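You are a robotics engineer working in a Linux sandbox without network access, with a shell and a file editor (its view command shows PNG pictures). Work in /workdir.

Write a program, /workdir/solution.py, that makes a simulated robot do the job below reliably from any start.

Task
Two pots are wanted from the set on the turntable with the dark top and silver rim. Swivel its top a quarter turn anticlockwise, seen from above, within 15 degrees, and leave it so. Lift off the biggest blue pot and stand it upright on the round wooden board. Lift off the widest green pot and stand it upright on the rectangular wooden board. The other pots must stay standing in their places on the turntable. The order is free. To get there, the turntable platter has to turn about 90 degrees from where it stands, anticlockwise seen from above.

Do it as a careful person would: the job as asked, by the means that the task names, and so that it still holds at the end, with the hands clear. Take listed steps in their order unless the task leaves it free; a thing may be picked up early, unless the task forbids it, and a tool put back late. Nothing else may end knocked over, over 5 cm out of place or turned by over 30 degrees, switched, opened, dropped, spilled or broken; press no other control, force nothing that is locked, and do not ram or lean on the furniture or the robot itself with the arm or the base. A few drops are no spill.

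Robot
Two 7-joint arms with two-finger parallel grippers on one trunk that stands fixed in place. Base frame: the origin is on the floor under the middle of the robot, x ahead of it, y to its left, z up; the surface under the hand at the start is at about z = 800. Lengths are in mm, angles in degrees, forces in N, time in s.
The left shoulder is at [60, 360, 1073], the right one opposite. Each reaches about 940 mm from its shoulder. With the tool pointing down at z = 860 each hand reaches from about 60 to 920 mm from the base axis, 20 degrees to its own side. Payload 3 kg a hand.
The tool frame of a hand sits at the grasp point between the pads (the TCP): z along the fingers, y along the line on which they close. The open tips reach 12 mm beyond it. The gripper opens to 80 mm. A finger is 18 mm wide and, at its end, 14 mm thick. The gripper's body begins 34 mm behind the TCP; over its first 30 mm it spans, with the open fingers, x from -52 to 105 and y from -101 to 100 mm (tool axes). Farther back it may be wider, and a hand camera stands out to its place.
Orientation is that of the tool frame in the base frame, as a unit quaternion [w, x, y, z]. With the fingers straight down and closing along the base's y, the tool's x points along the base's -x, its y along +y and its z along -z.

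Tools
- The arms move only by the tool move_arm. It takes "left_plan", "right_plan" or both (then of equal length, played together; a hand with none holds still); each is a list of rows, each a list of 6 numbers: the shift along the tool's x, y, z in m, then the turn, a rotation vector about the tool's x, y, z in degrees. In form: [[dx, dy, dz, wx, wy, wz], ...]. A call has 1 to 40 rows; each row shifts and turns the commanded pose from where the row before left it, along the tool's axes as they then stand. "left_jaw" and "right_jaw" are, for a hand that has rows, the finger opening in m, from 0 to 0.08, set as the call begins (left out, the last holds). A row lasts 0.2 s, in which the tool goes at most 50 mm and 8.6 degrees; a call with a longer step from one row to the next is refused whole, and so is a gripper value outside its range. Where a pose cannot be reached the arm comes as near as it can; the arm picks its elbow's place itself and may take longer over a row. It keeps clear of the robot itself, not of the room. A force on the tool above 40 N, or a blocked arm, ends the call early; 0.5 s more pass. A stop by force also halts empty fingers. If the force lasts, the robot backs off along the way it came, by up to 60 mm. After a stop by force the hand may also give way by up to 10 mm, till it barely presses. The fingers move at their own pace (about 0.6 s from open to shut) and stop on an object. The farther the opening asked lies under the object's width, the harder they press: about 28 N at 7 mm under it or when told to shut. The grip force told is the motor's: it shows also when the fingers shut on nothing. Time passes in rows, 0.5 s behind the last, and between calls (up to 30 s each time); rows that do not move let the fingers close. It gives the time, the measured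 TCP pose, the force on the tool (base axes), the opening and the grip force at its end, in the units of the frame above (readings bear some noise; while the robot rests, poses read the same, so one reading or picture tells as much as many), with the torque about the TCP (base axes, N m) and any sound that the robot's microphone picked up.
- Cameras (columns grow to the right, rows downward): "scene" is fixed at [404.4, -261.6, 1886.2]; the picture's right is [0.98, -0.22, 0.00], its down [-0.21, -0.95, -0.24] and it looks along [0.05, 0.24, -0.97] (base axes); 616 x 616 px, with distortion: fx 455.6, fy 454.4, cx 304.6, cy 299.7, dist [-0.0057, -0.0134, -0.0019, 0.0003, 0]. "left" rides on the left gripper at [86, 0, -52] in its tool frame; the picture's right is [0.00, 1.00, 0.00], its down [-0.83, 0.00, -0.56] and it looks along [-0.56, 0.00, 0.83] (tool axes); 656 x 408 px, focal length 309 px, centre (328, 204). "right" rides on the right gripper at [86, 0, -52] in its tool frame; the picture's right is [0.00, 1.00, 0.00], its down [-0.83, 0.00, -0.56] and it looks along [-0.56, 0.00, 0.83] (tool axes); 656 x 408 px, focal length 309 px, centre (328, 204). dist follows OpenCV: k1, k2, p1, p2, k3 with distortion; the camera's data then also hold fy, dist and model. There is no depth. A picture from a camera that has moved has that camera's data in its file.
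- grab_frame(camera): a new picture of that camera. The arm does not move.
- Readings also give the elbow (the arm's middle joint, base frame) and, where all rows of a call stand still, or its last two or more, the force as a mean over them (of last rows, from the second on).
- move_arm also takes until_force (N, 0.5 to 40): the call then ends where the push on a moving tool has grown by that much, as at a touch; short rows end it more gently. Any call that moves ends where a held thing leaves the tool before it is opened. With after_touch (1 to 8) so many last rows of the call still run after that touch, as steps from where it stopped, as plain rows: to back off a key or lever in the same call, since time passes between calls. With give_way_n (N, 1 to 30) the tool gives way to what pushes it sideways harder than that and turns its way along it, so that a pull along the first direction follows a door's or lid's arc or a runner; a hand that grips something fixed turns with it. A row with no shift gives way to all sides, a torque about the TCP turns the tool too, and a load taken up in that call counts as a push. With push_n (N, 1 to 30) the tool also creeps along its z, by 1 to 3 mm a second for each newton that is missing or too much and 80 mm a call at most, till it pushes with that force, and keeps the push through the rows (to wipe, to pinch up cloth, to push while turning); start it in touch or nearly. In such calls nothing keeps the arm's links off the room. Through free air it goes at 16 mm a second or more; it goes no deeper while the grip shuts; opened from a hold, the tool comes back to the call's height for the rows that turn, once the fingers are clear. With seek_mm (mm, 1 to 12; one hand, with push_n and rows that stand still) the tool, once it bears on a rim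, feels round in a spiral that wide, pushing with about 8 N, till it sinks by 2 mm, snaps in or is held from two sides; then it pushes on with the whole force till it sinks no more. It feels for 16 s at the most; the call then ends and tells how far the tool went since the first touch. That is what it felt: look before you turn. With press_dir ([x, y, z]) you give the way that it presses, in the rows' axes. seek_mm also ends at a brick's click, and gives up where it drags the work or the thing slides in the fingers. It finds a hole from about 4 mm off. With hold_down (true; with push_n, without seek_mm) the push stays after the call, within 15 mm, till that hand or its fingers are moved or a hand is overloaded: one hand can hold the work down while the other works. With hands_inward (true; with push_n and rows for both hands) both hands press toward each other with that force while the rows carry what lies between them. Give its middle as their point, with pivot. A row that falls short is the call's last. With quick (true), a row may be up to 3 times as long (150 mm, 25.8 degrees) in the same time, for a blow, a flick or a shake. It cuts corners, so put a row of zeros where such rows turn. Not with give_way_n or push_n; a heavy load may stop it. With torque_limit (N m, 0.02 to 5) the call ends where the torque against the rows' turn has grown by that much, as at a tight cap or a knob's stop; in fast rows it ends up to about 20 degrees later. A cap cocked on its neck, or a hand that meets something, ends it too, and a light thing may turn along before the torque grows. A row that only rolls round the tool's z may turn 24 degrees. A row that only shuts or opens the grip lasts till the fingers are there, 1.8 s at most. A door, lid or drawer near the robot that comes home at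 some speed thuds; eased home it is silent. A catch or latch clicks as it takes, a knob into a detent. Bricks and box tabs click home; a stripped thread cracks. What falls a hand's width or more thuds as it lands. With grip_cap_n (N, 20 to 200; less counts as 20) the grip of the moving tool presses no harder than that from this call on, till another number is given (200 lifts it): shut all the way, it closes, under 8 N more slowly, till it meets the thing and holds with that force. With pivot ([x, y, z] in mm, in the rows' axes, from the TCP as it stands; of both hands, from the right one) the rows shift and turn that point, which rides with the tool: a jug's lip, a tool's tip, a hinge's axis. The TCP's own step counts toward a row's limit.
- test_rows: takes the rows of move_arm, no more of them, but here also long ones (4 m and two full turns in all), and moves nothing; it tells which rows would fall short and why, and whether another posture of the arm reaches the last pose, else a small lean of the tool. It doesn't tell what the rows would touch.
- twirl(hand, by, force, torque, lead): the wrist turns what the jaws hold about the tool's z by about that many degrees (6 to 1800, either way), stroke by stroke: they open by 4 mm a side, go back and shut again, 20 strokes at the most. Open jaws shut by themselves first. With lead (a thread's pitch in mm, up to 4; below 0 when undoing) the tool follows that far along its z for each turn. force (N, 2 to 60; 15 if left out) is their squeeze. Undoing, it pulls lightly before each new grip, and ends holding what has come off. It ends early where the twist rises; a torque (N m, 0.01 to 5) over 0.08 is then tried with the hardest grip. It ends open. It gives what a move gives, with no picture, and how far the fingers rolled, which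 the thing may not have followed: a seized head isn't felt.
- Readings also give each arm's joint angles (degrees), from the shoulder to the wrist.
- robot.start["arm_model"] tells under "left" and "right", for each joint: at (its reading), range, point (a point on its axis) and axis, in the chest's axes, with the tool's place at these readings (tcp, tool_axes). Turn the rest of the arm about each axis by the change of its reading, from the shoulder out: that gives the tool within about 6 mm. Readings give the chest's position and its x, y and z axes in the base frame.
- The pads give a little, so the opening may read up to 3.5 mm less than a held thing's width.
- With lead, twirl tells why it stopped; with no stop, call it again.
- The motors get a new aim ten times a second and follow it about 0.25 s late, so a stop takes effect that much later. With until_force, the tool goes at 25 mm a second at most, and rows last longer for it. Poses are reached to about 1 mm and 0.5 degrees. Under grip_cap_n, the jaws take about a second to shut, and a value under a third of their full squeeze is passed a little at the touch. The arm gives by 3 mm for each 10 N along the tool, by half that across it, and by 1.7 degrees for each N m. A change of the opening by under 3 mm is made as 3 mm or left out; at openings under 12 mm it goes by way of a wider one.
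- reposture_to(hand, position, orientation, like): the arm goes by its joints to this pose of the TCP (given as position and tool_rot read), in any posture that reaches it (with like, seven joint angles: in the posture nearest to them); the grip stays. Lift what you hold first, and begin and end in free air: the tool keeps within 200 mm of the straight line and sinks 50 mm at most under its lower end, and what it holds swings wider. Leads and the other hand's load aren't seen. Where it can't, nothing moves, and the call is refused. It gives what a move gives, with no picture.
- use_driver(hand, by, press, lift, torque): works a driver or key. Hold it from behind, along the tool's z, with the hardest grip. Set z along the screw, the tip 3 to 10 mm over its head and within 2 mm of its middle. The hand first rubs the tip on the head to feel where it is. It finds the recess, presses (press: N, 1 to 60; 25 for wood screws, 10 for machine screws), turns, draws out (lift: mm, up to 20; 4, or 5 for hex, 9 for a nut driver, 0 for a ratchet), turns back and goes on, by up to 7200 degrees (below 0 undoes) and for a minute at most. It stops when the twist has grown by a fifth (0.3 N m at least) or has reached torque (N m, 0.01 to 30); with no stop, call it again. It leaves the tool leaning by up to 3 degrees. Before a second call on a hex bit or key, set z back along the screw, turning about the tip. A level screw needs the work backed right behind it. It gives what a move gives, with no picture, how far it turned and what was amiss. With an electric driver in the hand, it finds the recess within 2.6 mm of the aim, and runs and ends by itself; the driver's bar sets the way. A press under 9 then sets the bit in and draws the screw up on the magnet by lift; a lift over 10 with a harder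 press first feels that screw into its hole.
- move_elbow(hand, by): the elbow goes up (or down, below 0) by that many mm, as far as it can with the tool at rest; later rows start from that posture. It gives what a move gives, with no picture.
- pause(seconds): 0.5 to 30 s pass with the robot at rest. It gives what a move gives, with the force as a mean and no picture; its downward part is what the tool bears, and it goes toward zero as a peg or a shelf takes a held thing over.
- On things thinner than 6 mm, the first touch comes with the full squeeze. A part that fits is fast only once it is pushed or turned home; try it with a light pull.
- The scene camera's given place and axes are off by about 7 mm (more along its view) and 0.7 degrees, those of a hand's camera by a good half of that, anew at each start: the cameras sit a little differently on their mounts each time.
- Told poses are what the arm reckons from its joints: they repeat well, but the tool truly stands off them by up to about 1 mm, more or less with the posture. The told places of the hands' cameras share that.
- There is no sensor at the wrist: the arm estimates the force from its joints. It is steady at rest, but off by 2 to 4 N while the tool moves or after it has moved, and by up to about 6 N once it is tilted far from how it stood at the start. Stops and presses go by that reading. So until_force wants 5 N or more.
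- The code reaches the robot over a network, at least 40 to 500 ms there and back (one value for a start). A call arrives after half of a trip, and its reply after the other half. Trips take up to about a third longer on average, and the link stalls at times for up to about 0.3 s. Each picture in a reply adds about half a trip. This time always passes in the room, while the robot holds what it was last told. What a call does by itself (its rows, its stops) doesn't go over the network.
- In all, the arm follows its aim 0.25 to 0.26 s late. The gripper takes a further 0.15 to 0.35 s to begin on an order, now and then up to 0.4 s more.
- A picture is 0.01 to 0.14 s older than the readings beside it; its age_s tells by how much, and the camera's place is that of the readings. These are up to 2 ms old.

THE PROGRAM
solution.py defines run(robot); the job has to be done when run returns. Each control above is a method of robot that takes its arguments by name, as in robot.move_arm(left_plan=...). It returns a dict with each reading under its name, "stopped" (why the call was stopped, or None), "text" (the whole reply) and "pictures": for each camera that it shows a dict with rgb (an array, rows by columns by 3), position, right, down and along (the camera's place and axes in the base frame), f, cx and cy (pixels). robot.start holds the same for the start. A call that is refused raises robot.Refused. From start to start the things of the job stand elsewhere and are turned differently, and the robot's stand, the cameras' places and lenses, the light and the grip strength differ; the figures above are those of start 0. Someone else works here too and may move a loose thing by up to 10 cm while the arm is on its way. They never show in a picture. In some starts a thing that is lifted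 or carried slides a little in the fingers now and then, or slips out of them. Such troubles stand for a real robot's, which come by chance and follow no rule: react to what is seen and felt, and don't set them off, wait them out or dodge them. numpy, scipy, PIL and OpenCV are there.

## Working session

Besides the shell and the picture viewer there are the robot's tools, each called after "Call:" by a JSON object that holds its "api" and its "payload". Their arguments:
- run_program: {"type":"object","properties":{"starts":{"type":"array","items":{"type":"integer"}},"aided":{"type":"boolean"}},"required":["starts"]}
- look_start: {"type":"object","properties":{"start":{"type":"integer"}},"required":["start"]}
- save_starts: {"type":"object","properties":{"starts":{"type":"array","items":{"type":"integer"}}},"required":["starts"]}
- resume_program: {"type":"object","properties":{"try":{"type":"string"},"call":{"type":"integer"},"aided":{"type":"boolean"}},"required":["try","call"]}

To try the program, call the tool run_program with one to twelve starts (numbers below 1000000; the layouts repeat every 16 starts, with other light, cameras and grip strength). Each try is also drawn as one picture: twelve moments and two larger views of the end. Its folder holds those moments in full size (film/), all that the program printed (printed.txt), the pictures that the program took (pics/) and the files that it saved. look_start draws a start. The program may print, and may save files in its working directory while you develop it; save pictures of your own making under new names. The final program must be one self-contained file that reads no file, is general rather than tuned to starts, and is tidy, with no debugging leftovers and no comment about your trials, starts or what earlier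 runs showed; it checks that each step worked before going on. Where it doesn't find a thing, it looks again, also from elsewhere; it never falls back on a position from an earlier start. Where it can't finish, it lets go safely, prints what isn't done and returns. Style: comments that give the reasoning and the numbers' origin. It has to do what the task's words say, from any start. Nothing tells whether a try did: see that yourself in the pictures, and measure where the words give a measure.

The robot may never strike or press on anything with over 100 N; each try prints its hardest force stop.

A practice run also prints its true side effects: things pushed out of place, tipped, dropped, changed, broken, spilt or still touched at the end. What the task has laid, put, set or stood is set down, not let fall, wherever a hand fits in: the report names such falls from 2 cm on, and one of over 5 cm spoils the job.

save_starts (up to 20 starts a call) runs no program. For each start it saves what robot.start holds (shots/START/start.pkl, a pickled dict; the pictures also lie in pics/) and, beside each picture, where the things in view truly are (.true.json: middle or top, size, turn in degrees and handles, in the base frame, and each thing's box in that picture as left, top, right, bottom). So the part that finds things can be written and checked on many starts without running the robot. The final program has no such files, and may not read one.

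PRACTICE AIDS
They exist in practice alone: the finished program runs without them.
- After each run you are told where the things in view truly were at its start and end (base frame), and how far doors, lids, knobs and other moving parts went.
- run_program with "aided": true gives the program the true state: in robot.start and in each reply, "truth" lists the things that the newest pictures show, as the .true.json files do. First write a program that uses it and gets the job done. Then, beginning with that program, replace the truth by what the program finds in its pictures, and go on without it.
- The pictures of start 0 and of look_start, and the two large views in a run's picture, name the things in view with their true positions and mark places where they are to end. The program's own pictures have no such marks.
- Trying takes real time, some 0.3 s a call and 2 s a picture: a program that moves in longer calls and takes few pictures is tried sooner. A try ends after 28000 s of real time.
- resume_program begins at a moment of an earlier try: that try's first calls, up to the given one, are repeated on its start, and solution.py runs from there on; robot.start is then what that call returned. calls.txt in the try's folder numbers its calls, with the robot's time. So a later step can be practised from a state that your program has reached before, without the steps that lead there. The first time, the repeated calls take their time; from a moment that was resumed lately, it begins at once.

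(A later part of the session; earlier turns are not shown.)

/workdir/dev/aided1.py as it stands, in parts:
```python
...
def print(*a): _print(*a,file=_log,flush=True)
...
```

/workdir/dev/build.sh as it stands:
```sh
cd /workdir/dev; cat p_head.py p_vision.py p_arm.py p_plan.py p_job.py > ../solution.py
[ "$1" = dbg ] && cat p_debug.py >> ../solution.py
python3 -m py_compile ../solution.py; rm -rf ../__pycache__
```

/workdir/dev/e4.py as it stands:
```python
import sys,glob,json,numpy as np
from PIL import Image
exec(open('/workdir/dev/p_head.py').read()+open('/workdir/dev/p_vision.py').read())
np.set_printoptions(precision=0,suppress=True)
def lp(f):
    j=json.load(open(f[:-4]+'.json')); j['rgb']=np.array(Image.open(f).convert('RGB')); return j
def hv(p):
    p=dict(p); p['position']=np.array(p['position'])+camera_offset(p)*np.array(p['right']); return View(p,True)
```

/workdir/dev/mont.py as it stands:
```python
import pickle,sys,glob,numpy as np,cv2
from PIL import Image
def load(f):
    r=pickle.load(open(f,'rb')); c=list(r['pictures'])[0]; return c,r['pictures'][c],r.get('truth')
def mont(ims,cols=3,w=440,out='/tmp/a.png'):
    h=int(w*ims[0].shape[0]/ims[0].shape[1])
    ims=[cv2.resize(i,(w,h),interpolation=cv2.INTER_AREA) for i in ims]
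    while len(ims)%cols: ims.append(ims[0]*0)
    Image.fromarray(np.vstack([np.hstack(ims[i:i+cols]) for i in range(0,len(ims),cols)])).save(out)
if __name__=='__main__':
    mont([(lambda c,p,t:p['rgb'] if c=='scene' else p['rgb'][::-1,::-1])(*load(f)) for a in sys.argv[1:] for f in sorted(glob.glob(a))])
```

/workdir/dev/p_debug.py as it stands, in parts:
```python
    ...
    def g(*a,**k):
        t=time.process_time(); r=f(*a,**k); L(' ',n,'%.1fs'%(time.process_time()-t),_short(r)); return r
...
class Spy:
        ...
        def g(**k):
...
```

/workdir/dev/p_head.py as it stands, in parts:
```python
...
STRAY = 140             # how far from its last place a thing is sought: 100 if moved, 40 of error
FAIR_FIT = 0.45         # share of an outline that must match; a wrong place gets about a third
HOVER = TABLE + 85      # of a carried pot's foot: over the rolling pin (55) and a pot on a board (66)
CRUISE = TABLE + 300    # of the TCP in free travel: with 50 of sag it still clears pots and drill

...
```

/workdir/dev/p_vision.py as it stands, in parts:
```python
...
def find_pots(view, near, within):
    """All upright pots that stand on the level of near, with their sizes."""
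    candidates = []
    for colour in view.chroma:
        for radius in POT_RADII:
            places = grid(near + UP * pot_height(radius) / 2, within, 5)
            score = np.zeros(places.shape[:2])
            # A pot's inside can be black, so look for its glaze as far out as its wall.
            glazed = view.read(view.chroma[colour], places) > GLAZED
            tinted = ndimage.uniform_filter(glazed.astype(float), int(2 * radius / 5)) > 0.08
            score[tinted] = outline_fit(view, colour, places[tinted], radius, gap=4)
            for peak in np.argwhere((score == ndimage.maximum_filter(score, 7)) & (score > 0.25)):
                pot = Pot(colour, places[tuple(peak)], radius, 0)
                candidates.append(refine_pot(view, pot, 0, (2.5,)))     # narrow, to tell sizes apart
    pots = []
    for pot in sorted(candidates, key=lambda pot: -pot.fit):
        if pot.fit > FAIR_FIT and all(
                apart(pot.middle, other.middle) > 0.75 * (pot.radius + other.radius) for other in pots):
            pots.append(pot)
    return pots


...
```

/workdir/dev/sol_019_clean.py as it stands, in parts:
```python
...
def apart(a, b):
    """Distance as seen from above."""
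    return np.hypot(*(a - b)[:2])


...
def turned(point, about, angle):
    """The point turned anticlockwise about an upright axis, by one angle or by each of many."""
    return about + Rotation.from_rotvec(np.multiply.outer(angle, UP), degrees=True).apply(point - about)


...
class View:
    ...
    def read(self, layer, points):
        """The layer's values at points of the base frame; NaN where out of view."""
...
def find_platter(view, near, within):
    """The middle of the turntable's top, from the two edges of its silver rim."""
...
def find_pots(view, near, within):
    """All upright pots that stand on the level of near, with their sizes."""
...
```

Call:
{"api": "run_program", "payload": {"starts": [606198,46527,549708,394029,276647,940408,24866,776227,451796,496261,269114,370011]}}

```text
start 606198: the program ran to its end; ended at 191 s after 104 calls; force stops 0; side effects: none; picture: runs/019_start606198/film.png
truly, at the start (base frame, mm): turntable platter middle [830.0, 0.0, 919.0], turned to -0.0 degrees (shut 0.0, open 90.0); large round pot middle [917.0, 97.0, 952.0], turned -88.0 degrees; wooden bat middle [330.0, -130.0, 804.0], turned -90.0 degrees; wide round pot middle [920.0, -16.0, 952.0], turned 84.0 degrees; clay board top [321.0, 214.0, 812.0], turned 113.0 degrees; small round pot middle [749.0, -74.0, 946.0], turned -98.0 degrees; drill direction selector middle [568.0, 405.0, 932.0], slid to 4.0 (shut -4.0, open 4.0); drill clutch ring middle [613.0, 409.0, 958.0], turned to 320.4 degrees (shut 0.0, open 320.0); cordless drill middle [558.0, 399.0, 893.0], turned 10.0 degrees; drill chuck with its bit middle [650.0, 415.0, 958.0], turned to 0.0 degrees (shut 0.0, open 90.0); slant-mouthed pot middle [808.0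, -69.0, 943.0], turned -98.0 degrees; small round pot middle [768.0, -22.0, 946.0], turned -98.0 degrees; cut-out clay disc middle [600.0, -310.0, 809.0], turned -90.0 degrees; scrap dish middle [600.0, -330.0, 818.0], turned -90.0 degrees; cut-out clay disc middle [620.0, -330.0, 809.0], turned -90.0 degrees; cut-out clay disc middle [580.0, -330.0, 809.0], turned -90.0 degrees
truly, at the end (base frame, mm): turntable platter middle [830.0, 0.0, 919.0], turned to 87.9 degrees (shut 0.0, open 90.0); large round pot middle [327.0, -129.0, 835.0], turned -39.0 degrees; wooden bat middle [330.0, -130.0, 804.0], turned -90.0 degrees; wide round pot middle [322.0, 213.0, 839.0], turned 35.0 degrees; clay board top [321.0, 214.0, 812.0], turned 114.0 degrees; wheel speed dial middle [470.0, 622.0, 854.0], turned to 0.0 degrees (shut 0.0, open 240.0); water bowl middle [320.0, 680.0, 831.0], turned -90.0 degrees
truly, parts that move: turntable platter turns from 0 (shut) to 90 (open) degrees: -0 at the start, -0 to 90.2 on the way, 87.9 at the end; drill direction selector slides from -4 (shut) to 4 (open) mm: 4 at the start, 4 to 4 on the way, 4 at the end; drill clutch ring turns from 0 (shut) to 320 (open) degrees: 320.4 at the start, 320.4 to 320.4 on the way, 320.4 at the end; drill chuck with its bit turns from 0 (shut) to 90 (open) degrees: 0 at the start, 0 to 0 on the way, 0 at the end; wheel speed dial turns from 0 (shut) to 240 (open) degrees: 0 at the start, 0 to 0 on the way, 0 at the end; drill trigger slides from 0 (shut) to 8 (open) mm: -0 at the start, -0 to -0 on the way, -0 at the end
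The biggest blue pot stands on the round board.
The widest green pot stands on the rectangular board.
The turntable has turned by 88 degrees.
Not done: a small blue pot is not seen in its place.

start 46527: the program ran to its end; ended at 216 s after 102 calls; force stops 0; side effects: none; picture: runs/019_start46527/film.png
truly, at the start (base frame, mm): turntable platter middle [930.0, -100.0, 919.0], turned to -0.0 degrees (shut 0.0, open 90.0); large round pot middle [957.0, 4.0, 952.0], turned -98.0 degrees; wooden bat middle [405.0, -362.0, 804.0], turned -7.0 degrees; wide round pot middle [1003.0, -67.0, 952.0], turned -98.0 degrees; clay board top [388.0, 219.0, 812.0], turned 80.0 degrees; drill clutch ring middle [713.0, 309.0, 958.0], turned to 320.4 degrees (shut 0.0, open 320.0); drill trigger middle [687.0, 304.0, 915.0], slid to -0.0 (shut 0.0, open 8.0); cordless drill middle [658.0, 299.0, 893.0], turned 10.0 degrees; drill chuck with its bit middle [750.0, 315.0, 958.0], turned to 0.0 degrees (shut 0.0, open 90.0); wooden rib middle [630.0, 123.0, 803.0], turned -20.0 degrees; rolling pin middle [585.0, -440.0, 828.0], turned -90.0 degrees; clay board middle [388.0, 219.0, 806.0], turned 82.0 degrees; cut-out clay disc middle [680.0, -430.0, 809.0], turned -90.0 degrees; cut-out clay disc middle [700.0, -410.0, 809.0], turned -90.0 degrees; scrap dish middle [700.0, -430.0, 818.0], turned -90.0 degrees; wheel speed dial middle [570.0, 522.0, 854.0], turned to 0.0 degrees (shut 0.0, open 240.0)
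truly, at the end (base frame, mm): turntable platter middle [930.0, -100.0, 919.0], turned to 90.1 degrees (shut 0.0, open 90.0); large round pot middle [402.0, -368.0, 835.0], turned 86.0 degrees; wooden bat middle [405.0, -362.0, 804.0], turned -7.0 degrees; wide round pot middle [394.0, 233.0, 839.0], turned 44.0 degrees; water bowl middle [420.0, 580.0, 831.0], turned -90.0 degrees
truly, parts that move: turntable platter turns from 0 (shut) to 90 (open) degrees: -0 at the start, -0 to 90.6 on the way, 90.1 at the end; drill clutch ring turns from 0 (shut) to 320 (open) degrees: 320.4 at the start, 320.4 to 320.4 on the way, 320.4 at the end; drill trigger slides from 0 (shut) to 8 (open) mm: -0 at the start, -0 to -0 on the way, -0 at the end; drill chuck with its bit turns from 0 (shut) to 90 (open) degrees: 0 at the start, 0 to 0 on the way, 0 at the end; wheel speed dial turns from 0 (shut) to 240 (open) degrees: 0 at the start, 0 to 0 on the way, 0 at the end; drill direction selector slides from -4 (shut) to 4 (open) mm: 4 at the start, 4 to 4 on the way, 4 at the end
The biggest blue pot stands on the round board.
The widest green pot stands on the rectangular board.
The turntable has turned by 91 degrees.

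start 549708: the program ran to its end; ended at 202 s after 104 calls; force stops 0; side effects: none; picture: runs/019_start549708/film.png
truly, at the start (base frame, mm): turntable platter middle [830.0, 50.0, 919.0], turned to -0.0 degrees (shut 0.0, open 90.0); large round pot middle [857.0, 154.0, 952.0], turned -98.0 degrees; wooden bat middle [313.0, -102.0, 804.0], turned -9.0 degrees; wide round pot middle [931.0, -13.0, 952.0], turned -2.0 degrees; clay board top [334.0, 338.0, 812.0], turned 66.0 degrees; small round pot middle [749.0, -24.0, 946.0], turned -98.0 degrees; small round pot middle [768.0, 27.0, 946.0], turned -98.0 degrees; slant-mouthed pot middle [808.0, -19.0, 943.0], turned -98.0 degrees; drill clutch ring middle [613.0, 458.0, 958.0], turned to 320.4 degrees (shut 0.0, open 320.0); cut-out clay disc middle [600.0, -260.0, 809.0], turned -90.0 degrees; drill chuck with its bit middle [650.0, 465.0, 958.0], turned to 0.0 degrees (shut 0.0, open 90.0); small round pot middle [814.0, 96.0, 946.0], turned -98.0 degrees; cordless drill middle [558.0, 449.0, 893.0], turned 10.0 degrees; scrap dish middle [600.0, -280.0, 818.0], turned -90.0 degrees; cut-out clay disc middle [620.0, -280.0, 809.0], turned -90.0 degrees; cut-out clay disc middle [580.0, -280.0, 809.0], turned -90.0 degrees
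truly, at the end (base frame, mm): turntable platter middle [830.0, 50.0, 919.0], turned to 90.4 degrees (shut 0.0, open 90.0); large round pot middle [312.0, -104.0, 835.0], turned -53.0 degrees; wooden bat middle [313.0, -102.0, 804.0], turned -9.0 degrees; wide round pot middle [317.0, 331.0, 839.0], turned -54.0 degrees; clay board top [334.0, 338.0, 812.0], turned 66.0 degrees; water spray bottle trigger middle [429.0, -901.0, 980.0], turned to -0.0 degrees (shut 0.0, open 20.0); wheel speed dial middle [470.0, 672.0, 854.0], turned to 0.0 degrees (shut 0.0, open 240.0); drill clutch ring middle [613.0, 458.0, 958.0], turned to 320.4 degrees (shut 0.0, open 320.0); water bowl middle [320.0, 730.0, 831.0], turned -90.0 degrees
truly, parts that move: turntable platter turns from 0 (shut) to 90 (open) degrees: -0 at the start, -0.2 to 90.4 on the way, 90.4 at the end; drill clutch ring turns from 0 (shut) to 320 (open) degrees: 320.4 at the start, 320.4 to 320.4 on the way, 320.4 at the end; drill chuck with its bit turns from 0 (shut) to 90 (open) degrees: 0 at the start, 0 to 0 on the way, 0 at the end; wheel speed dial turns from 0 (shut) to 240 (open) degrees: 0 at the start, 0 to 0 on the way, 0 at the end; drill direction selector slides from -4 (shut) to 4 (open) mm: 4 at the start, 4 to 4 on the way, 4 at the end; drill trigger slides from 0 (shut) to 8 (open) mm: -0 at the start, -0 to -0 on the way, -0 at the end; water spray bottle trigger turns from 0 (shut) to 20 (open) degrees: -0 at the start, -0 to -0 on the way, -0 at the end
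The biggest blue pot stands on the round board.
The widest green pot stands on the rectangular board.
The turntable has turned by 90 degrees.

start 394029: the program ran to its end; ended at 228 s after 102 calls; force stops 0; side effects: none; picture: runs/019_start394029/film.png
truly, at the start (base frame, mm): turntable platter middle [830.0, -100.0, 919.0], turned to -0.0 degrees (shut 0.0, open 90.0); large round pot middle [857.0, 4.0, 952.0], turned -98.0 degrees; wooden bat middle [313.0, -138.0, 804.0], turned 93.0 degrees; wide round pot middle [934.0, -150.0, 952.0], turned 168.0 degrees; clay board top [313.0, 207.0, 812.0], turned -48.0 degrees; drill clutch ring middle [613.0, 308.0, 958.0], turned to 320.4 degrees (shut 0.0, open 320.0); small round pot middle [749.0, -174.0, 946.0], turned -98.0 degrees; drill chuck with its bit middle [650.0, 315.0, 958.0], turned to 0.0 degrees (shut 0.0, open 90.0); small round pot middle [768.0, -123.0, 946.0], turned -98.0 degrees; slant-mouthed pot middle [808.0, -169.0, 943.0], turned -98.0 degrees; cordless drill middle [558.0, 299.0, 893.0], turned 10.0 degrees; small round pot middle [814.0, -54.0, 946.0], turned -98.0 degrees; cut-out clay disc middle [600.0, -410.0, 809.0], turned -90.0 degrees; scrap dish middle [600.0, -430.0, 818.0], turned -90.0 degrees; cut-out clay disc middle [620.0, -430.0, 809.0], turned -90.0 degrees; cut-out clay disc middle [580.0, -430.0, 809.0], turned -90.0 degrees
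truly, at the end (base frame, mm): turntable platter middle [830.0, -100.0, 919.0], turned to 91.6 degrees (shut 0.0, open 90.0); large round pot middle [309.0, -136.0, 835.0], turned -57.0 degrees; wooden bat middle [313.0, -138.0, 804.0], turned 93.0 degrees; wide round pot middle [312.0, 212.0, 839.0], turned -74.0 degrees; clay board top [313.0, 207.0, 812.0], turned -48.0 degrees; water bowl middle [320.0, 580.0, 831.0], turned -90.0 degrees; wheel speed dial middle [470.0, 522.0, 854.0], turned to 0.0 degrees (shut 0.0, open 240.0); wheel direction switch middle [471.0, 688.0, 850.0], slid to -0.0 (shut 0.0, open 12.0); wheel power switch middle [471.0, 725.0, 850.0], slid to -0.0 (shut 0.0, open 12.0)
truly, parts that move: turntable platter turns from 0 (shut) to 90 (open) degrees: -0 at the start, -0.1 to 91.8 on the way, 91.6 at the end; drill clutch ring turns from 0 (shut) to 320 (open) degrees: 320.4 at the start, 320.4 to 320.4 on the way, 320.4 at the end; drill chuck with its bit turns from 0 (shut) to 90 (open) degrees: 0 at the start, 0 to 0 on the way, 0 at the end; wheel speed dial turns from 0 (shut) to 240 (open) degrees: 0 at the start, 0 to 0 on the way, 0 at the end; wheel power switch slides from 0 (shut) to 12 (open) mm: -0 at the start, -0 to -0 on the way, -0 at the end; wheel direction switch slides from 0 (shut) to 12 (open) mm: -0 at the start, -0 to -0 on the way, -0 at the end; drill direction selector slides from -4 (shut) to 4 (open) mm: 4 at the start, 4 to 4 on the way, 4 at the end; drill trigger slides from 0 (shut) to 8 (open) mm: -0 at the start, -0 to -0 on the way, -0 at the end
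The biggest blue pot stands on the round board.
The widest green pot stands on the rectangular board.
The turntable has turned by 91 degrees.

start 276647: the program ran to its end; ended at 197 s after 100 calls; force stops 0; side effects: none; picture: runs/019_start276647/film.png
truly, at the start (base frame, mm): turntable platter middle [880.0, 50.0, 919.0], turned to -0.0 degrees (shut 0.0, open 90.0); large round pot middle [907.0, 154.0, 952.0], turned -98.0 degrees; wooden bat middle [364.0, 41.0, 804.0], turned 109.0 degrees; wide round pot middle [953.0, 83.0, 952.0], turned -98.0 degrees; clay board top [378.0, 433.0, 812.0], turned 170.0 degrees; drill clutch ring middle [663.0, 459.0, 958.0], turned to 320.4 degrees (shut 0.0, open 320.0); cordless drill middle [608.0, 449.0, 893.0], turned 10.0 degrees; small round pot middle [799.0, -24.0, 946.0], turned -98.0 degrees; drill chuck with its bit middle [700.0, 465.0, 958.0], turned to 0.0 degrees (shut 0.0, open 90.0); clay board middle [378.0, 433.0, 806.0], turned 172.0 degrees; small round pot middle [818.0, 28.0, 946.0], turned -98.0 degrees; rolling pin middle [535.0, -290.0, 828.0], turned -90.0 degrees; wooden rib middle [580.0, 273.0, 803.0], turned -20.0 degrees; slant-mouthed pot middle [858.0, -19.0, 943.0], turned -98.0 degrees; cut-out clay disc middle [650.0, -260.0, 809.0], turned -90.0 degrees; cut-out clay disc middle [630.0, -280.0, 809.0], turned -90.0 degrees
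truly, at the end (base frame, mm): turntable platter middle [880.0, 50.0, 919.0], turned to 89.8 degrees (shut 0.0, open 90.0); large round pot middle [366.0, 42.0, 835.0], turned -21.0 degrees; wooden bat middle [364.0, 41.0, 804.0], turned 109.0 degrees; wide round pot middle [364.0, 430.0, 839.0], turned -101.0 degrees; clay board top [378.0, 433.0, 812.0], turned 170.0 degrees; water spray bottle trigger middle [480.0, -901.0, 980.0], turned to -0.0 degrees (shut 0.0, open 20.0); wheel speed dial middle [520.0, 672.0, 854.0], turned to 0.0 degrees (shut 0.0, open 240.0); water bowl middle [370.0, 730.0, 831.0], turned -90.0 degrees
truly, parts that move: turntable platter turns from 0 (shut) to 90 (open) degrees: -0 at the start, -0.2 to 89.8 on the way, 89.8 at the end; drill clutch ring turns from 0 (shut) to 320 (open) degrees: 320.4 at the start, 320.4 to 320.4 on the way, 320.4 at the end; drill chuck with its bit turns from 0 (shut) to 90 (open) degrees: 0 at the start, 0 to 0 on the way, 0 at the end; wheel speed dial turns from 0 (shut) to 240 (open) degrees: 0 at the start, 0 to 0 on the way, 0 at the end; drill direction selector slides from -4 (shut) to 4 (open) mm: 4 at the start, 4 to 4 on the way, 4 at the end; water spray bottle trigger turns from 0 (shut) to 20 (open) degrees: -0 at the start, -0 to -0 on the way, -0 at the end
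The biggest blue pot stands on the round board.
The widest green pot stands on the rectangular board.
The turntable has turned by 90 degrees.

start 940408: the program ran to its end; ended at 200 s after 101 calls; force stops 0; side effects: none; picture: runs/019_start940408/film.png
truly, at the start (base frame, mm): turntable platter middle [830.0, 0.0, 919.0], turned to -0.0 degrees (shut 0.0, open 90.0); large round pot middle [857.0, 104.0, 952.0], turned -98.0 degrees; wooden bat middle [324.0, -16.0, 804.0], turned 11.0 degrees; wide round pot middle [929.0, -7.0, 952.0], turned 172.0 degrees; clay board top [312.0, 305.0, 812.0], turned -18.0 degrees; drill clutch ring middle [613.0, 409.0, 958.0], turned to 320.4 degrees (shut 0.0, open 320.0); small round pot middle [749.0, -74.0, 946.0], turned -98.0 degrees; drill chuck with its bit middle [650.0, 415.0, 958.0], turned to 0.0 degrees (shut 0.0, open 90.0); small round pot middle [768.0, -22.0, 946.0], turned -98.0 degrees; cordless drill middle [558.0, 399.0, 893.0], turned 10.0 degrees; slant-mouthed pot middle [808.0, -69.0, 943.0], turned -98.0 degrees; rolling pin middle [485.0, -340.0, 828.0], turned -90.0 degrees; small round pot middle [814.0, 46.0, 946.0], turned -98.0 degrees; cut-out clay disc middle [600.0, -310.0, 809.0], turned -90.0 degrees; cut-out clay disc middle [580.0, -330.0, 809.0], turned -90.0 degrees; scrap dish middle [600.0, -330.0, 818.0], turned -90.0 degrees
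truly, at the end (base frame, mm): turntable platter middle [830.0, 0.0, 919.0], turned to 93.7 degrees (shut 0.0, open 90.0); large round pot middle [319.0, -14.0, 835.0], turned -39.0 degrees; wooden bat middle [324.0, -16.0, 804.0], turned 11.0 degrees; wide round pot middle [311.0, 307.0, 839.0], turned -73.0 degrees; clay board top [312.0, 305.0, 812.0], turned -18.0 degrees; wheel speed dial middle [470.0, 622.0, 854.0], turned to 0.0 degrees (shut 0.0, open 240.0); water bowl middle [320.0, 680.0, 831.0], turned -90.0 degrees
truly, parts that move: turntable platter turns from 0 (shut) to 90 (open) degrees: -0 at the start, -0 to 94 on the way, 93.7 at the end; drill clutch ring turns from 0 (shut) to 320 (open) degrees: 320.4 at the start, 320.4 to 320.4 on the way, 320.4 at the end; drill chuck with its bit turns from 0 (shut) to 90 (open) degrees: 0 at the start, 0 to 0 on the way, 0 at the end; wheel speed dial turns from 0 (shut) to 240 (open) degrees: 0 at the start, 0 to 0 on the way, 0 at the end; drill direction selector slides from -4 (shut) to 4 (open) mm: 4 at the start, 4 to 4 on the way, 4 at the end; drill trigger slides from 0 (shut) to 8 (open) mm: -0 at the start, -0 to -0 on the way, -0 at the end
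The biggest blue pot stands on the round board.
The widest green pot stands on the rectangular board.
The turntable has turned by 94 degrees.

start 24866: the program ran to its end; ended at 229 s after 103 calls; force stops 0; side effects: none; picture: runs/019_start24866/film.png
truly, at the start (base frame, mm): turntable platter middle [880.0, 0.0, 919.0], turned to -0.0 degrees (shut 0.0, open 90.0); large round pot middle [907.0, 104.0, 952.0], turned -98.0 degrees; wooden bat middle [375.0, -199.0, 804.0], turned 91.0 degrees; wide round pot middle [953.0, 33.0, 952.0], turned -98.0 degrees; clay board top [368.0, 203.0, 812.0], turned -81.0 degrees; drill clutch ring middle [663.0, 409.0, 958.0], turned to 320.4 degrees (shut 0.0, open 320.0); drill direction selector middle [618.0, 405.0, 932.0], slid to 4.0 (shut -4.0, open 4.0); drill chuck with its bit middle [700.0, 415.0, 958.0], turned to 0.0 degrees (shut 0.0, open 90.0); cordless drill middle [608.0, 399.0, 893.0], turned 10.0 degrees; small round pot middle [799.0, -74.0, 946.0], turned -98.0 degrees; wooden rib middle [580.0, 223.0, 803.0], turned -20.0 degrees; cut-out clay disc middle [650.0, -310.0, 809.0], turned -90.0 degrees; scrap dish middle [650.0, -330.0, 818.0], turned -90.0 degrees; cut-out clay disc middle [630.0, -330.0, 809.0], turned -90.0 degrees; rolling pin middle [535.0, -340.0, 828.0], turned -90.0 degrees; cut-out clay disc middle [670.0, -330.0, 809.0], turned -90.0 degrees
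truly, at the end (base frame, mm): turntable platter middle [880.0, 0.0, 919.0], turned to 86.7 degrees (shut 0.0, open 90.0); large round pot middle [371.0, -196.0, 835.0], turned -112.0 degrees; wooden bat middle [375.0, -199.0, 804.0], turned 91.0 degrees; wide round pot middle [370.0, 202.0, 839.0], turned -111.0 degrees; clay board top [368.0, 203.0, 812.0], turned -81.0 degrees; wheel speed dial middle [520.0, 622.0, 854.0], turned to 0.0 degrees (shut 0.0, open 240.0)
truly, parts that move: turntable platter turns from 0 (shut) to 90 (open) degrees: -0 at the start, -0.2 to 91.4 on the way, 86.7 at the end; drill clutch ring turns from 0 (shut) to 320 (open) degrees: 320.4 at the start, 320.4 to 320.4 on the way, 320.4 at the end; drill direction selector slides from -4 (shut) to 4 (open) mm: 4 at the start, 4 to 4 on the way, 4 at the end; drill chuck with its bit turns from 0 (shut) to 90 (open) degrees: 0 at the start, 0 to 0 on the way, 0 at the end; wheel speed dial turns from 0 (shut) to 240 (open) degrees: 0 at the start, 0 to 0 on the way, 0 at the end; drill trigger slides from 0 (shut) to 8 (open) mm: -0 at the start, -0 to -0 on the way, -0 at the end
The biggest blue pot stands on the round board.
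The widest green pot stands on the rectangular board.
The turntable has turned by 86 degrees.

start 776227: the program ran to its end; ended at 202 s after 102 calls; force stops 0; side effects: none; picture: runs/019_start776227/film.png
truly, at the start (base frame, mm): turntable platter middle [880.0, 0.0, 919.0], turned to -0.0 degrees (shut 0.0, open 90.0); large round pot middle [907.0, 104.0, 952.0], turned -98.0 degrees; wooden bat middle [343.0, -104.0, 804.0], turned 86.0 degrees; wide round pot middle [953.0, 33.0, 952.0], turned -98.0 degrees; clay board top [390.0, 170.0, 812.0], turned -92.0 degrees; drill direction selector middle [618.0, 405.0, 932.0], slid to 4.0 (shut -4.0, open 4.0); drill clutch ring middle [663.0, 409.0, 958.0], turned to 320.4 degrees (shut 0.0, open 320.0); small round pot middle [799.0, -74.0, 946.0], turned -98.0 degrees; cordless drill middle [608.0, 399.0, 893.0], turned 10.0 degrees; drill chuck with its bit middle [700.0, 415.0, 958.0], turned to 0.0 degrees (shut 0.0, open 90.0); clay board middle [390.0, 170.0, 806.0], turned -90.0 degrees; wooden rib middle [580.0, 223.0, 803.0], turned -20.0 degrees; small round pot middle [818.0, -22.0, 946.0], turned -98.0 degrees; rolling pin middle [535.0, -340.0, 828.0], turned -90.0 degrees; slant-mouthed pot middle [858.0, -69.0, 943.0], turned -98.0 degrees; cut-out clay disc middle [650.0, -310.0, 809.0], turned -90.0 degrees
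truly, at the end (base frame, mm): turntable platter middle [880.0, 0.0, 919.0], turned to 89.1 degrees (shut 0.0, open 90.0); large round pot middle [343.0, -106.0, 835.0], turned -105.0 degrees; wooden bat middle [343.0, -104.0, 804.0], turned 86.0 degrees; wide round pot middle [390.0, 159.0, 839.0], turned -93.0 degrees; clay board top [390.0, 170.0, 812.0], turned -92.0 degrees; water bowl middle [370.0, 680.0, 831.0], turned -90.0 degrees; wheel speed dial middle [520.0, 622.0, 854.0], turned to 0.0 degrees (shut 0.0, open 240.0)
truly, parts that move: turntable platter turns from 0 (shut) to 90 (open) degrees: -0 at the start, -0 to 91.8 on the way, 89.1 at the end; drill direction selector slides from -4 (shut) to 4 (open) mm: 4 at the start, 4 to 4 on the way, 4 at the end; drill clutch ring turns from 0 (shut) to 320 (open) degrees: 320.4 at the start, 320.4 to 320.4 on the way, 320.4 at the end; drill chuck with its bit turns from 0 (shut) to 90 (open) degrees: 0 at the start, 0 to 0 on the way, 0 at the end; wheel speed dial turns from 0 (shut) to 240 (open) degrees: 0 at the start, 0 to 0 on the way, 0 at the end; drill trigger slides from 0 (shut) to 8 (open) mm: -0 at the start, -0 to -0 on the way, -0 at the end
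The biggest blue pot stands on the round board.
The widest green pot stands on the rectangular board.
The turntable has turned by 92 degrees.

start 451796: the program ran to its end; ended at 203 s after 103 calls; force stops 0; side effects: none; picture: runs/019_start451796/film.png
truly, at the start (base frame, mm): turntable platter middle [830.0, 0.0, 919.0], turned to -0.0 degrees (shut 0.0, open 90.0); large round pot middle [857.0, 104.0, 952.0], turned -98.0 degrees; wooden bat middle [307.0, -239.0, 804.0], turned 1.0 degrees; wide round pot middle [903.0, 33.0, 952.0], turned -98.0 degrees; clay board top [289.0, 154.0, 812.0], turned 90.0 degrees; drill clutch ring middle [613.0, 409.0, 958.0], turned to 320.4 degrees (shut 0.0, open 320.0); drill chuck with its bit middle [650.0, 415.0, 958.0], turned to 0.0 degrees (shut 0.0, open 90.0); drill direction selector middle [568.0, 405.0, 932.0], slid to 4.0 (shut -4.0, open 4.0); drill trigger middle [587.0, 404.0, 915.0], slid to -0.0 (shut 0.0, open 8.0); small round pot middle [749.0, -74.0, 946.0], turned -98.0 degrees; rolling pin middle [485.0, -340.0, 828.0], turned -90.0 degrees; cordless drill middle [558.0, 399.0, 893.0], turned 10.0 degrees; cut-out clay disc middle [600.0, -310.0, 809.0], turned -90.0 degrees; small round pot middle [814.0, 46.0, 946.0], turned -98.0 degrees; cut-out clay disc middle [580.0, -330.0, 809.0], turned -90.0 degrees; scrap dish middle [600.0, -330.0, 818.0], turned -90.0 degrees
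truly, at the end (base frame, mm): turntable platter middle [830.0, 0.0, 919.0], turned to 91.2 degrees (shut 0.0, open 90.0); large round pot middle [311.0, -236.0, 835.0], turned -40.0 degrees; wooden bat middle [307.0, -239.0, 804.0], turned 1.0 degrees; wide round pot middle [291.0, 151.0, 839.0], turned 2.0 degrees; clay board top [289.0, 154.0, 812.0], turned 89.0 degrees; wheel speed dial middle [470.0, 622.0, 854.0], turned to 0.0 degrees (shut 0.0, open 240.0); water bowl middle [320.0, 680.0, 831.0], turned -90.0 degrees
truly, parts that move: turntable platter turns from 0 (shut) to 90 (open) degrees: -0 at the start, -0 to 91.5 on the way, 91.2 at the end; drill clutch ring turns from 0 (shut) to 320 (open) degrees: 320.4 at the start, 320.4 to 320.4 on the way, 320.4 at the end; drill chuck with its bit turns from 0 (shut) to 90 (open) degrees: 0 at the start, 0 to 0 on the way, 0 at the end; drill direction selector slides from -4 (shut) to 4 (open) mm: 4 at the start, 4 to 4 on the way, 4 at the end; drill trigger slides from 0 (shut) to 8 (open) mm: -0 at the start, -0 to -0 on the way, -0 at the end; wheel speed dial turns from 0 (shut) to 240 (open) degrees: 0 at the start, 0 to 0 on the way, 0 at the end
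The biggest blue pot stands on the round board.
The widest green pot stands on the rectangular board.
The turntable has turned by 92 degrees.

start 496261: the program ran to its end; ended at 189 s after 103 calls; force stops 0; side effects: none; picture: runs/019_start496261/film.png
truly, at the start (base frame, mm): turntable platter middle [880.0, 0.0, 919.0], turned to -0.0 degrees (shut 0.0, open 90.0); large round pot middle [907.0, 104.0, 952.0], turned -98.0 degrees; wooden bat middle [347.0, -184.0, 804.0], turned 170.0 degrees; wide round pot middle [953.0, 33.0, 952.0], turned -98.0 degrees; clay board top [353.0, 109.0, 812.0], turned 165.0 degrees; drill direction selector middle [618.0, 405.0, 932.0], slid to 4.0 (shut -4.0, open 4.0); drill clutch ring middle [663.0, 409.0, 958.0], turned to 320.4 degrees (shut 0.0, open 320.0); rolling pin middle [535.0, -340.0, 828.0], turned -90.0 degrees; drill trigger middle [637.0, 404.0, 915.0], slid to -0.0 (shut 0.0, open 8.0); cordless drill middle [608.0, 399.0, 893.0], turned 10.0 degrees; drill chuck with its bit middle [700.0, 415.0, 958.0], turned to 0.0 degrees (shut 0.0, open 90.0); wooden rib middle [580.0, 223.0, 803.0], turned -20.0 degrees; cut-out clay disc middle [630.0, -330.0, 809.0], turned -90.0 degrees; scrap dish middle [650.0, -330.0, 818.0], turned -90.0 degrees; cut-out clay disc middle [650.0, -310.0, 809.0], turned -90.0 degrees; cut-out clay disc middle [650.0, -350.0, 809.0], turned -90.0 degrees
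truly, at the end (base frame, mm): turntable platter middle [880.0, 0.0, 919.0], turned to 86.0 degrees (shut 0.0, open 90.0); large round pot middle [348.0, -189.0, 835.0], turned -115.0 degrees; wooden bat middle [347.0, -184.0, 804.0], turned 170.0 degrees; wide round pot middle [353.0, 101.0, 839.0], turned -98.0 degrees; clay board top [353.0, 109.0, 812.0], turned 165.0 degrees; water bowl middle [370.0, 680.0, 831.0], turned -90.0 degrees; wheel speed dial middle [520.0, 622.0, 854.0], turned to 0.0 degrees (shut 0.0, open 240.0)
truly, parts that move: turntable platter turns from 0 (shut) to 90 (open) degrees: -0 at the start, -0 to 89.7 on the way, 86 at the end; drill direction selector slides from -4 (shut) to 4 (open) mm: 4 at the start, 4 to 4 on the way, 4 at the end; drill clutch ring turns from 0 (shut) to 320 (open) degrees: 320.4 at the start, 320.4 to 320.4 on the way, 320.4 at the end; drill trigger slides from 0 (shut) to 8 (open) mm: -0 at the start, -0 to -0 on the way, -0 at the end; drill chuck with its bit turns from 0 (shut) to 90 (open) degrees: 0 at the start, 0 to 0 on the way, 0 at the end; wheel speed dial turns from 0 (shut) to 240 (open) degrees: 0 at the start, 0 to 0 on the way, 0 at the end
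The biggest blue pot stands on the round board.
The widest green pot stands on the rectangular board.
The turntable has turned by 86 degrees.

start 269114: the program ran to its end; ended at 205 s after 103 calls; force stops 0; side effects: none; picture: runs/019_start269114/film.png
truly, at the start (base frame, mm): turntable platter middle [830.0, 0.0, 919.0], turned to -0.0 degrees (shut 0.0, open 90.0); large round pot middle [857.0, 104.0, 952.0], turned -98.0 degrees; wooden bat middle [312.0, -208.0, 804.0], turned -177.0 degrees; wide round pot middle [936.0, -16.0, 952.0], turned 117.0 degrees; clay board top [360.0, 203.0, 812.0], turned 98.0 degrees; drill clutch ring middle [613.0, 408.0, 958.0], turned to 320.4 degrees (shut 0.0, open 320.0); drill chuck with its bit middle [650.0, 415.0, 958.0], turned to 0.0 degrees (shut 0.0, open 90.0); small round pot middle [749.0, -74.0, 946.0], turned -98.0 degrees; small round pot middle [768.0, -23.0, 946.0], turned -98.0 degrees; slant-mouthed pot middle [808.0, -69.0, 943.0], turned -98.0 degrees; cordless drill middle [558.0, 399.0, 893.0], turned 10.0 degrees; small round pot middle [814.0, 46.0, 946.0], turned -98.0 degrees; cut-out clay disc middle [600.0, -310.0, 809.0], turned -90.0 degrees; scrap dish middle [600.0, -330.0, 818.0], turned -90.0 degrees; cut-out clay disc middle [620.0, -330.0, 809.0], turned -90.0 degrees; wooden rib middle [530.0, 222.0, 803.0], turned -20.0 degrees
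truly, at the end (base frame, mm): turntable platter middle [830.0, 0.0, 919.0], turned to 88.7 degrees (shut 0.0, open 90.0); large round pot middle [311.0, -209.0, 835.0], turned -56.0 degrees; wooden bat middle [312.0, -208.0, 804.0], turned -177.0 degrees; wide round pot middle [359.0, 199.0, 839.0], turned 81.0 degrees; clay board top [360.0, 203.0, 812.0], turned 98.0 degrees; wheel speed dial middle [470.0, 622.0, 854.0], turned to 0.0 degrees (shut 0.0, open 240.0); water bowl middle [320.0, 680.0, 831.0], turned -90.0 degrees
truly, parts that move: turntable platter turns from 0 (shut) to 90 (open) degrees: -0 at the start, -0 to 90.9 on the way, 88.7 at the end; drill clutch ring turns from 0 (shut) to 320 (open) degrees: 320.4 at the start, 320.4 to 320.4 on the way, 320.4 at the end; drill chuck with its bit turns from 0 (shut) to 90 (open) degrees: 0 at the start, 0 to 0 on the way, 0 at the end; wheel speed dial turns from 0 (shut) to 240 (open) degrees: 0 at the start, 0 to 0 on the way, 0 at the end; drill direction selector slides from -4 (shut) to 4 (open) mm: 4 at the start, 4 to 4 on the way, 4 at the end; drill trigger slides from 0 (shut) to 8 (open) mm: -0 at the start, -0 to -0 on the way, -0 at the end
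The biggest blue pot stands on the round board.
The widest green pot stands on the rectangular board.
The turntable has turned by 89 degrees.

start 370011: the program ran to its end; ended at 193 s after 103 calls; force stops 0; side effects: none; picture: runs/019_start370011/film.png
truly, at the start (base frame, mm): turntable platter middle [830.0, 50.0, 919.0], turned to -0.0 degrees (shut 0.0, open 90.0); large round pot middle [857.0, 154.0, 952.0], turned -98.0 degrees; wooden bat middle [312.0, -156.0, 804.0], turned -172.0 degrees; wide round pot middle [916.0, 20.0, 952.0], turned 86.0 degrees; clay board top [321.0, 166.0, 812.0], turned 100.0 degrees; drill clutch ring middle [613.0, 459.0, 958.0], turned to 320.4 degrees (shut 0.0, open 320.0); drill direction selector middle [568.0, 455.0, 932.0], slid to 4.0 (shut -4.0, open 4.0); drill chuck with its bit middle [650.0, 465.0, 958.0], turned to 0.0 degrees (shut 0.0, open 90.0); small round pot middle [749.0, -24.0, 946.0], turned -98.0 degrees; cordless drill middle [558.0, 449.0, 893.0], turned 10.0 degrees; small round pot middle [768.0, 28.0, 946.0], turned -98.0 degrees; slant-mouthed pot middle [808.0, -19.0, 943.0], turned -98.0 degrees; cut-out clay disc middle [600.0, -260.0, 809.0], turned -90.0 degrees; scrap dish middle [600.0, -280.0, 818.0], turned -90.0 degrees; rolling pin middle [485.0, -290.0, 828.0], turned -90.0 degrees; cut-out clay disc middle [580.0, -280.0, 809.0], turned -90.0 degrees
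truly, at the end (base frame, mm): turntable platter middle [830.0, 50.0, 919.0], turned to 91.4 degrees (shut 0.0, open 90.0); large round pot middle [314.0, -157.0, 835.0], turned -55.0 degrees; wooden bat middle [312.0, -156.0, 804.0], turned -172.0 degrees; wide round pot middle [326.0, 159.0, 839.0], turned 58.0 degrees; clay board top [321.0, 166.0, 812.0], turned 100.0 degrees; water spray bottle trigger middle [430.0, -901.0, 980.0], turned to -0.0 degrees (shut 0.0, open 20.0); wheel speed dial middle [470.0, 672.0, 854.0], turned to 0.0 degrees (shut 0.0, open 240.0); drill clutch ring middle [613.0, 459.0, 958.0], turned to 320.4 degrees (shut 0.0, open 320.0); water bowl middle [320.0, 730.0, 831.0], turned -90.0 degrees
truly, parts that move: turntable platter turns from 0 (shut) to 90 (open) degrees: -0 at the start, -0.1 to 91.4 on the way, 91.4 at the end; drill clutch ring turns from 0 (shut) to 320 (open) degrees: 320.4 at the start, 320.4 to 320.4 on the way, 320.4 at the end; drill direction selector slides from -4 (shut) to 4 (open) mm: 4 at the start, 4 to 4 on the way, 4 at the end; drill chuck with its bit turns from 0 (shut) to 90 (open) degrees: 0 at the start, 0 to 0 on the way, 0 at the end; wheel speed dial turns from 0 (shut) to 240 (open) degrees: 0 at the start, 0 to 0 on the way, 0 at the end; drill trigger slides from 0 (shut) to 8 (open) mm: -0 at the start, -0 to -0 on the way, -0 at the end; water spray bottle trigger turns from 0 (shut) to 20 (open) degrees: -0 at the start, -0 to -0 on the way, -0 at the end
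The biggest blue pot stands on the round board.
The widest green pot stands on the rectangular board.
The turntable has turned by 92 degrees.
```

```bash
cd /workdir; ls runs/019_start606198/pics/*.png | xargs -n1 basename | tr '\n' ' '; python3 - <<'E'
exec(open('/workdir/dev/e4.py').read())
import sys; sys.path.insert(0,'/workdir/dev')
from mont import mont
fs=[f for f in sorted(glob.glob('/workdir/runs/019_start606198/pics/*.png')) if 'scene' not in f and '000_' not in f]
ims=[]
for f in (fs[0],fs[-1]):
    p=lp(f); ims.append(p['rgb'])
    v=hv(p); pl,fit=find_platter(v,np.array([830.,0,925]),40)
    print(f[-14:],pl,fit,[(q.colour,q.radius,q.middle,round(float(q.fit),2)) for q in find_pots(v,pl,150)])
mont(ims,2,656)
E
```

```text
000_left.png 000_right.png 000_scene.png 004_scene.png 005_scene.png 007_left.png 013_right.png 025_right.png 028_scene.png 030_left.png 034_left.png 036_left.png 055_left.png 065_left.png 071_right.png 074_scene.png 076_right.png 081_left.png 083_left.png 102_left.png 111_left.png 117_left.png 121_right.png 124_left.png 127_left.png s/007_left.png [832.  -3. 925.] 0.7243447 [('green', 31, array([815.,  43., 947.]), 0.99), ('green', 25, array([808., -70., 943.]), 0.92), ('green', 48.5, array([922., -21., 952.]), 0.89), ('blue', 28, array([768., -24., 945.]), 0.82), ('blue', 25, array([749., -79., 943.]), 0.81), ('blue', 38, array([922.,  95., 952.]), 0.77), ('blue', 31, array([873.,  75., 947.]), 0.45)]
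s/127_left.png [833.  -3. 925.] 0.82044137 [('green', 31, array([784., -15., 947.]), 1.0), ('green', 25, array([898., -25., 943.]), 0.89), ('blue', 28, array([900., -83., 945.]), 0.79), ('blue', 28, array([852., -65., 945.]), 0.73)]
```

View /tmp/a.png

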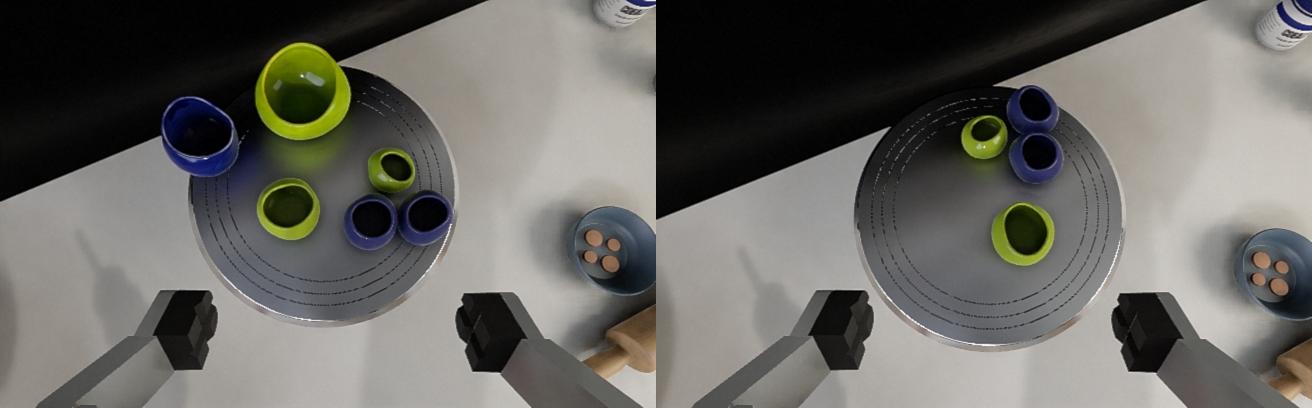

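```bash
cd /workdir; cat > dev/e6.py <<'E'
exec(open('/workdir/dev/e4.py').read())
import os,re
FAIR_FIT=0.3; POT_FIT=0.3
PL={0:(880,0),1:(830,-50),2:(880,0),3:(880,0),4:(830,0),5:(880,0),6:(830,0),7:(880,50),8:(830,0),9:(830,-50),10:(830,0),11:(830,50),12:(830,50),13:(830,-100),14:(880,0),15:(930,-100)}
B={6:(87,97)}; G={6:(90,-16),8:(99,-7),10:(106,-16),11:(86,-30),12:(101,-63),13:(104,-50)}
def job(d):
    s=int(re.search(r'start(\d+)',d).group(1))%16; pl0=np.array([*PL[s],925.]); out=[]
    rel=[('blue',(-81,-74)),('blue',(-62,-22)),('green',(-22,-69)),('green',(-16,46)),('blue',B.get(s,(27,104))),('green',G.get(s,(73,33)))]
    for f in sorted(glob.glob(d+'/pics/*.png')):
        if 'scene' in f or '000_' in f: continue
        j=json.load(open(f[:-4]+'.json'))
        if j['position'][2]<1200 or apart(np.array(j['position']),pl0)>140: continue
        v=hv(lp(f)); pl,fit=find_platter(v,pl0,40)
        pots=[q for q in find_pots(v,pl,150) if apart(q.middle,pl)<150]
        best=None
        for a in range(-4,140,2):
            T=[(c,turned(pl+[*o,0],pl,a)) for c,o in rel]
            m=[any(c==q.colour and apart(t,q.middle)<16 for c,t in T) for q in pots]
            sc=sum(q.fit for q,k in zip(pots,m) if k)
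            if best is None or sc>best[0]: best=sc,m
        out+=[(k,float(q.fit),q.colour,q.radius,f[14:]) for q,k in zip(pots,best[1])]
    return out
if __name__=='__main__':
    from multiprocessing import Pool
    with Pool(2) as p: R=sum(p.map(job,[d for r in ('012','013','016','019') for d in glob.glob('/workdir/runs/%s_*'%r)]),[])
    t=sorted(r for r in R if r[0]); f=sorted((r for r in R if not r[0]),reverse=True)
    print(len(t),len(f)); [print(r) for r in t[:8]]; [print(r) for r in f[:10]]
E
time OMP_NUM_THREADS=1 python3 dev/e6.py
```

```text
1036 45
(True, 0.630614697933197, 'blue', 34.5, '016_start1008/pics/006_right.png')
(True, 0.6457840800285339, 'blue', 34.5, '016_start1006/pics/007_right.png')
(True, 0.6462635397911072, 'blue', 28, '019_start776227/pics/078_left.png')
(True, 0.6552444100379944, 'blue', 28, '019_start776227/pics/127_left.png')
(True, 0.6566190719604492, 'blue', 34.5, '013_start25/pics/008_right.png')
(True, 0.6582949757575989, 'blue', 28, '019_start394029/pics/126_left.png')
(True, 0.6601651310920715, 'blue', 38, '019_start451796/pics/007_right.png')
(True, 0.6651929616928101, 'blue', 28, '016_start1009/pics/130_left.png')
(False, 0.4542030096054077, 'blue', 31, '019_start606198/pics/007_left.png')
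(False, 0.41164109110832214, 'blue', 28, '016_start1014/pics/007_left.png')
(False, 0.39344561100006104, 'blue', 25, '016_start1007/pics/006_right.png')
(False, 0.3790583908557892, 'green', 28, '013_start26/pics/007_right.png')
(False, 0.37458547949790955, 'blue', 28, '019_start370011/pics/006_left.png')
(False, 0.36903539299964905, 'blue', 25, '012_start17/pics/006_right.png')
(False, 0.36590683460235596, 'green', 25, '019_start451796/pics/007_right.png')
(False, 0.3617558479309082, 'blue', 28, '016_start1004/pics/008_left.png')
(False, 0.3616129755973816, 'blue', 28, '013_start27/pics/006_left.png')
(False, 0.35580673813819885, 'blue', 28, '012_start28/pics/007_left.png')
real	0m34.356s
user	0m57.295s
sys	0m0.621s
```

```bash
cd /workdir; python3 - <<'E'
h=open('dev/p_head.py').read()
h=h.replace("""a wrong place gets about a third
""","""a wrong place gets about a third
GOOD_FIT = 0.54         # for a pot not known before: between a mirror image's half and a pot's two thirds
""").replace("GOOD_FIT = 0.54         # for a pot not known before: between a mirror image's half and a pot's two thirds","GOOD_FIT = 0.54         # for a pot not yet known: a mirror image gets under half, a pot two thirds")
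open('dev/p_head.py','w').write(h)
v=open('dev/p_vision.py').read()
assert v.count("if pot.fit > FAIR_FIT and all(")==1
v=v.replace("if pot.fit > FAIR_FIT and all(","if pot.fit > GOOD_FIT and all(")
open('dev/p_vision.py','w').write(v)
E
bash dev/build.sh; awk '{ if (length($0)>105) print FILENAME": "FNR": "length($0) }' solution.py; grep -n "GOOD_FIT" solution.py; cp solution.py dev/sol_020_clean.py
sed -e 's/^FAIR_FIT=0.3; POT_FIT=0.3//' -e 's/    print(len(t),len(f)).*/    import collections; print(len(t),len(f),sorted(collections.Counter((r[2],r[3]) for r in t).items()))/' dev/e6.py > dev/e7.py; OMP_NUM_THREADS=1 python3 dev/e7.py; python3 -c "
import numpy as np; g=np.random.default_rng(77); print([int(g.integers(200,60000))*16+k for k in (0,1,9,14,6,15,12,13,7,8,10,4)])"
```

```text
41:GOOD_FIT = 0.54         # for a pot not yet known: a mirror image gets under half, a pot two thirds
234:        if pot.fit > GOOD_FIT and all(
1036 0 [(('blue', 25), 71), (('blue', 28), 311), (('blue', 34.5), 14), (('blue', 38), 104), (('green', 25), 191), (('green', 31), 190), (('green', 34.5), 1), (('green', 48.5), 153), (('green', 54), 1)]
[60400, 755169, 610489, 530574, 764262, 236559, 830876, 323213, 929767, 308120, 345354, 376500]
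```

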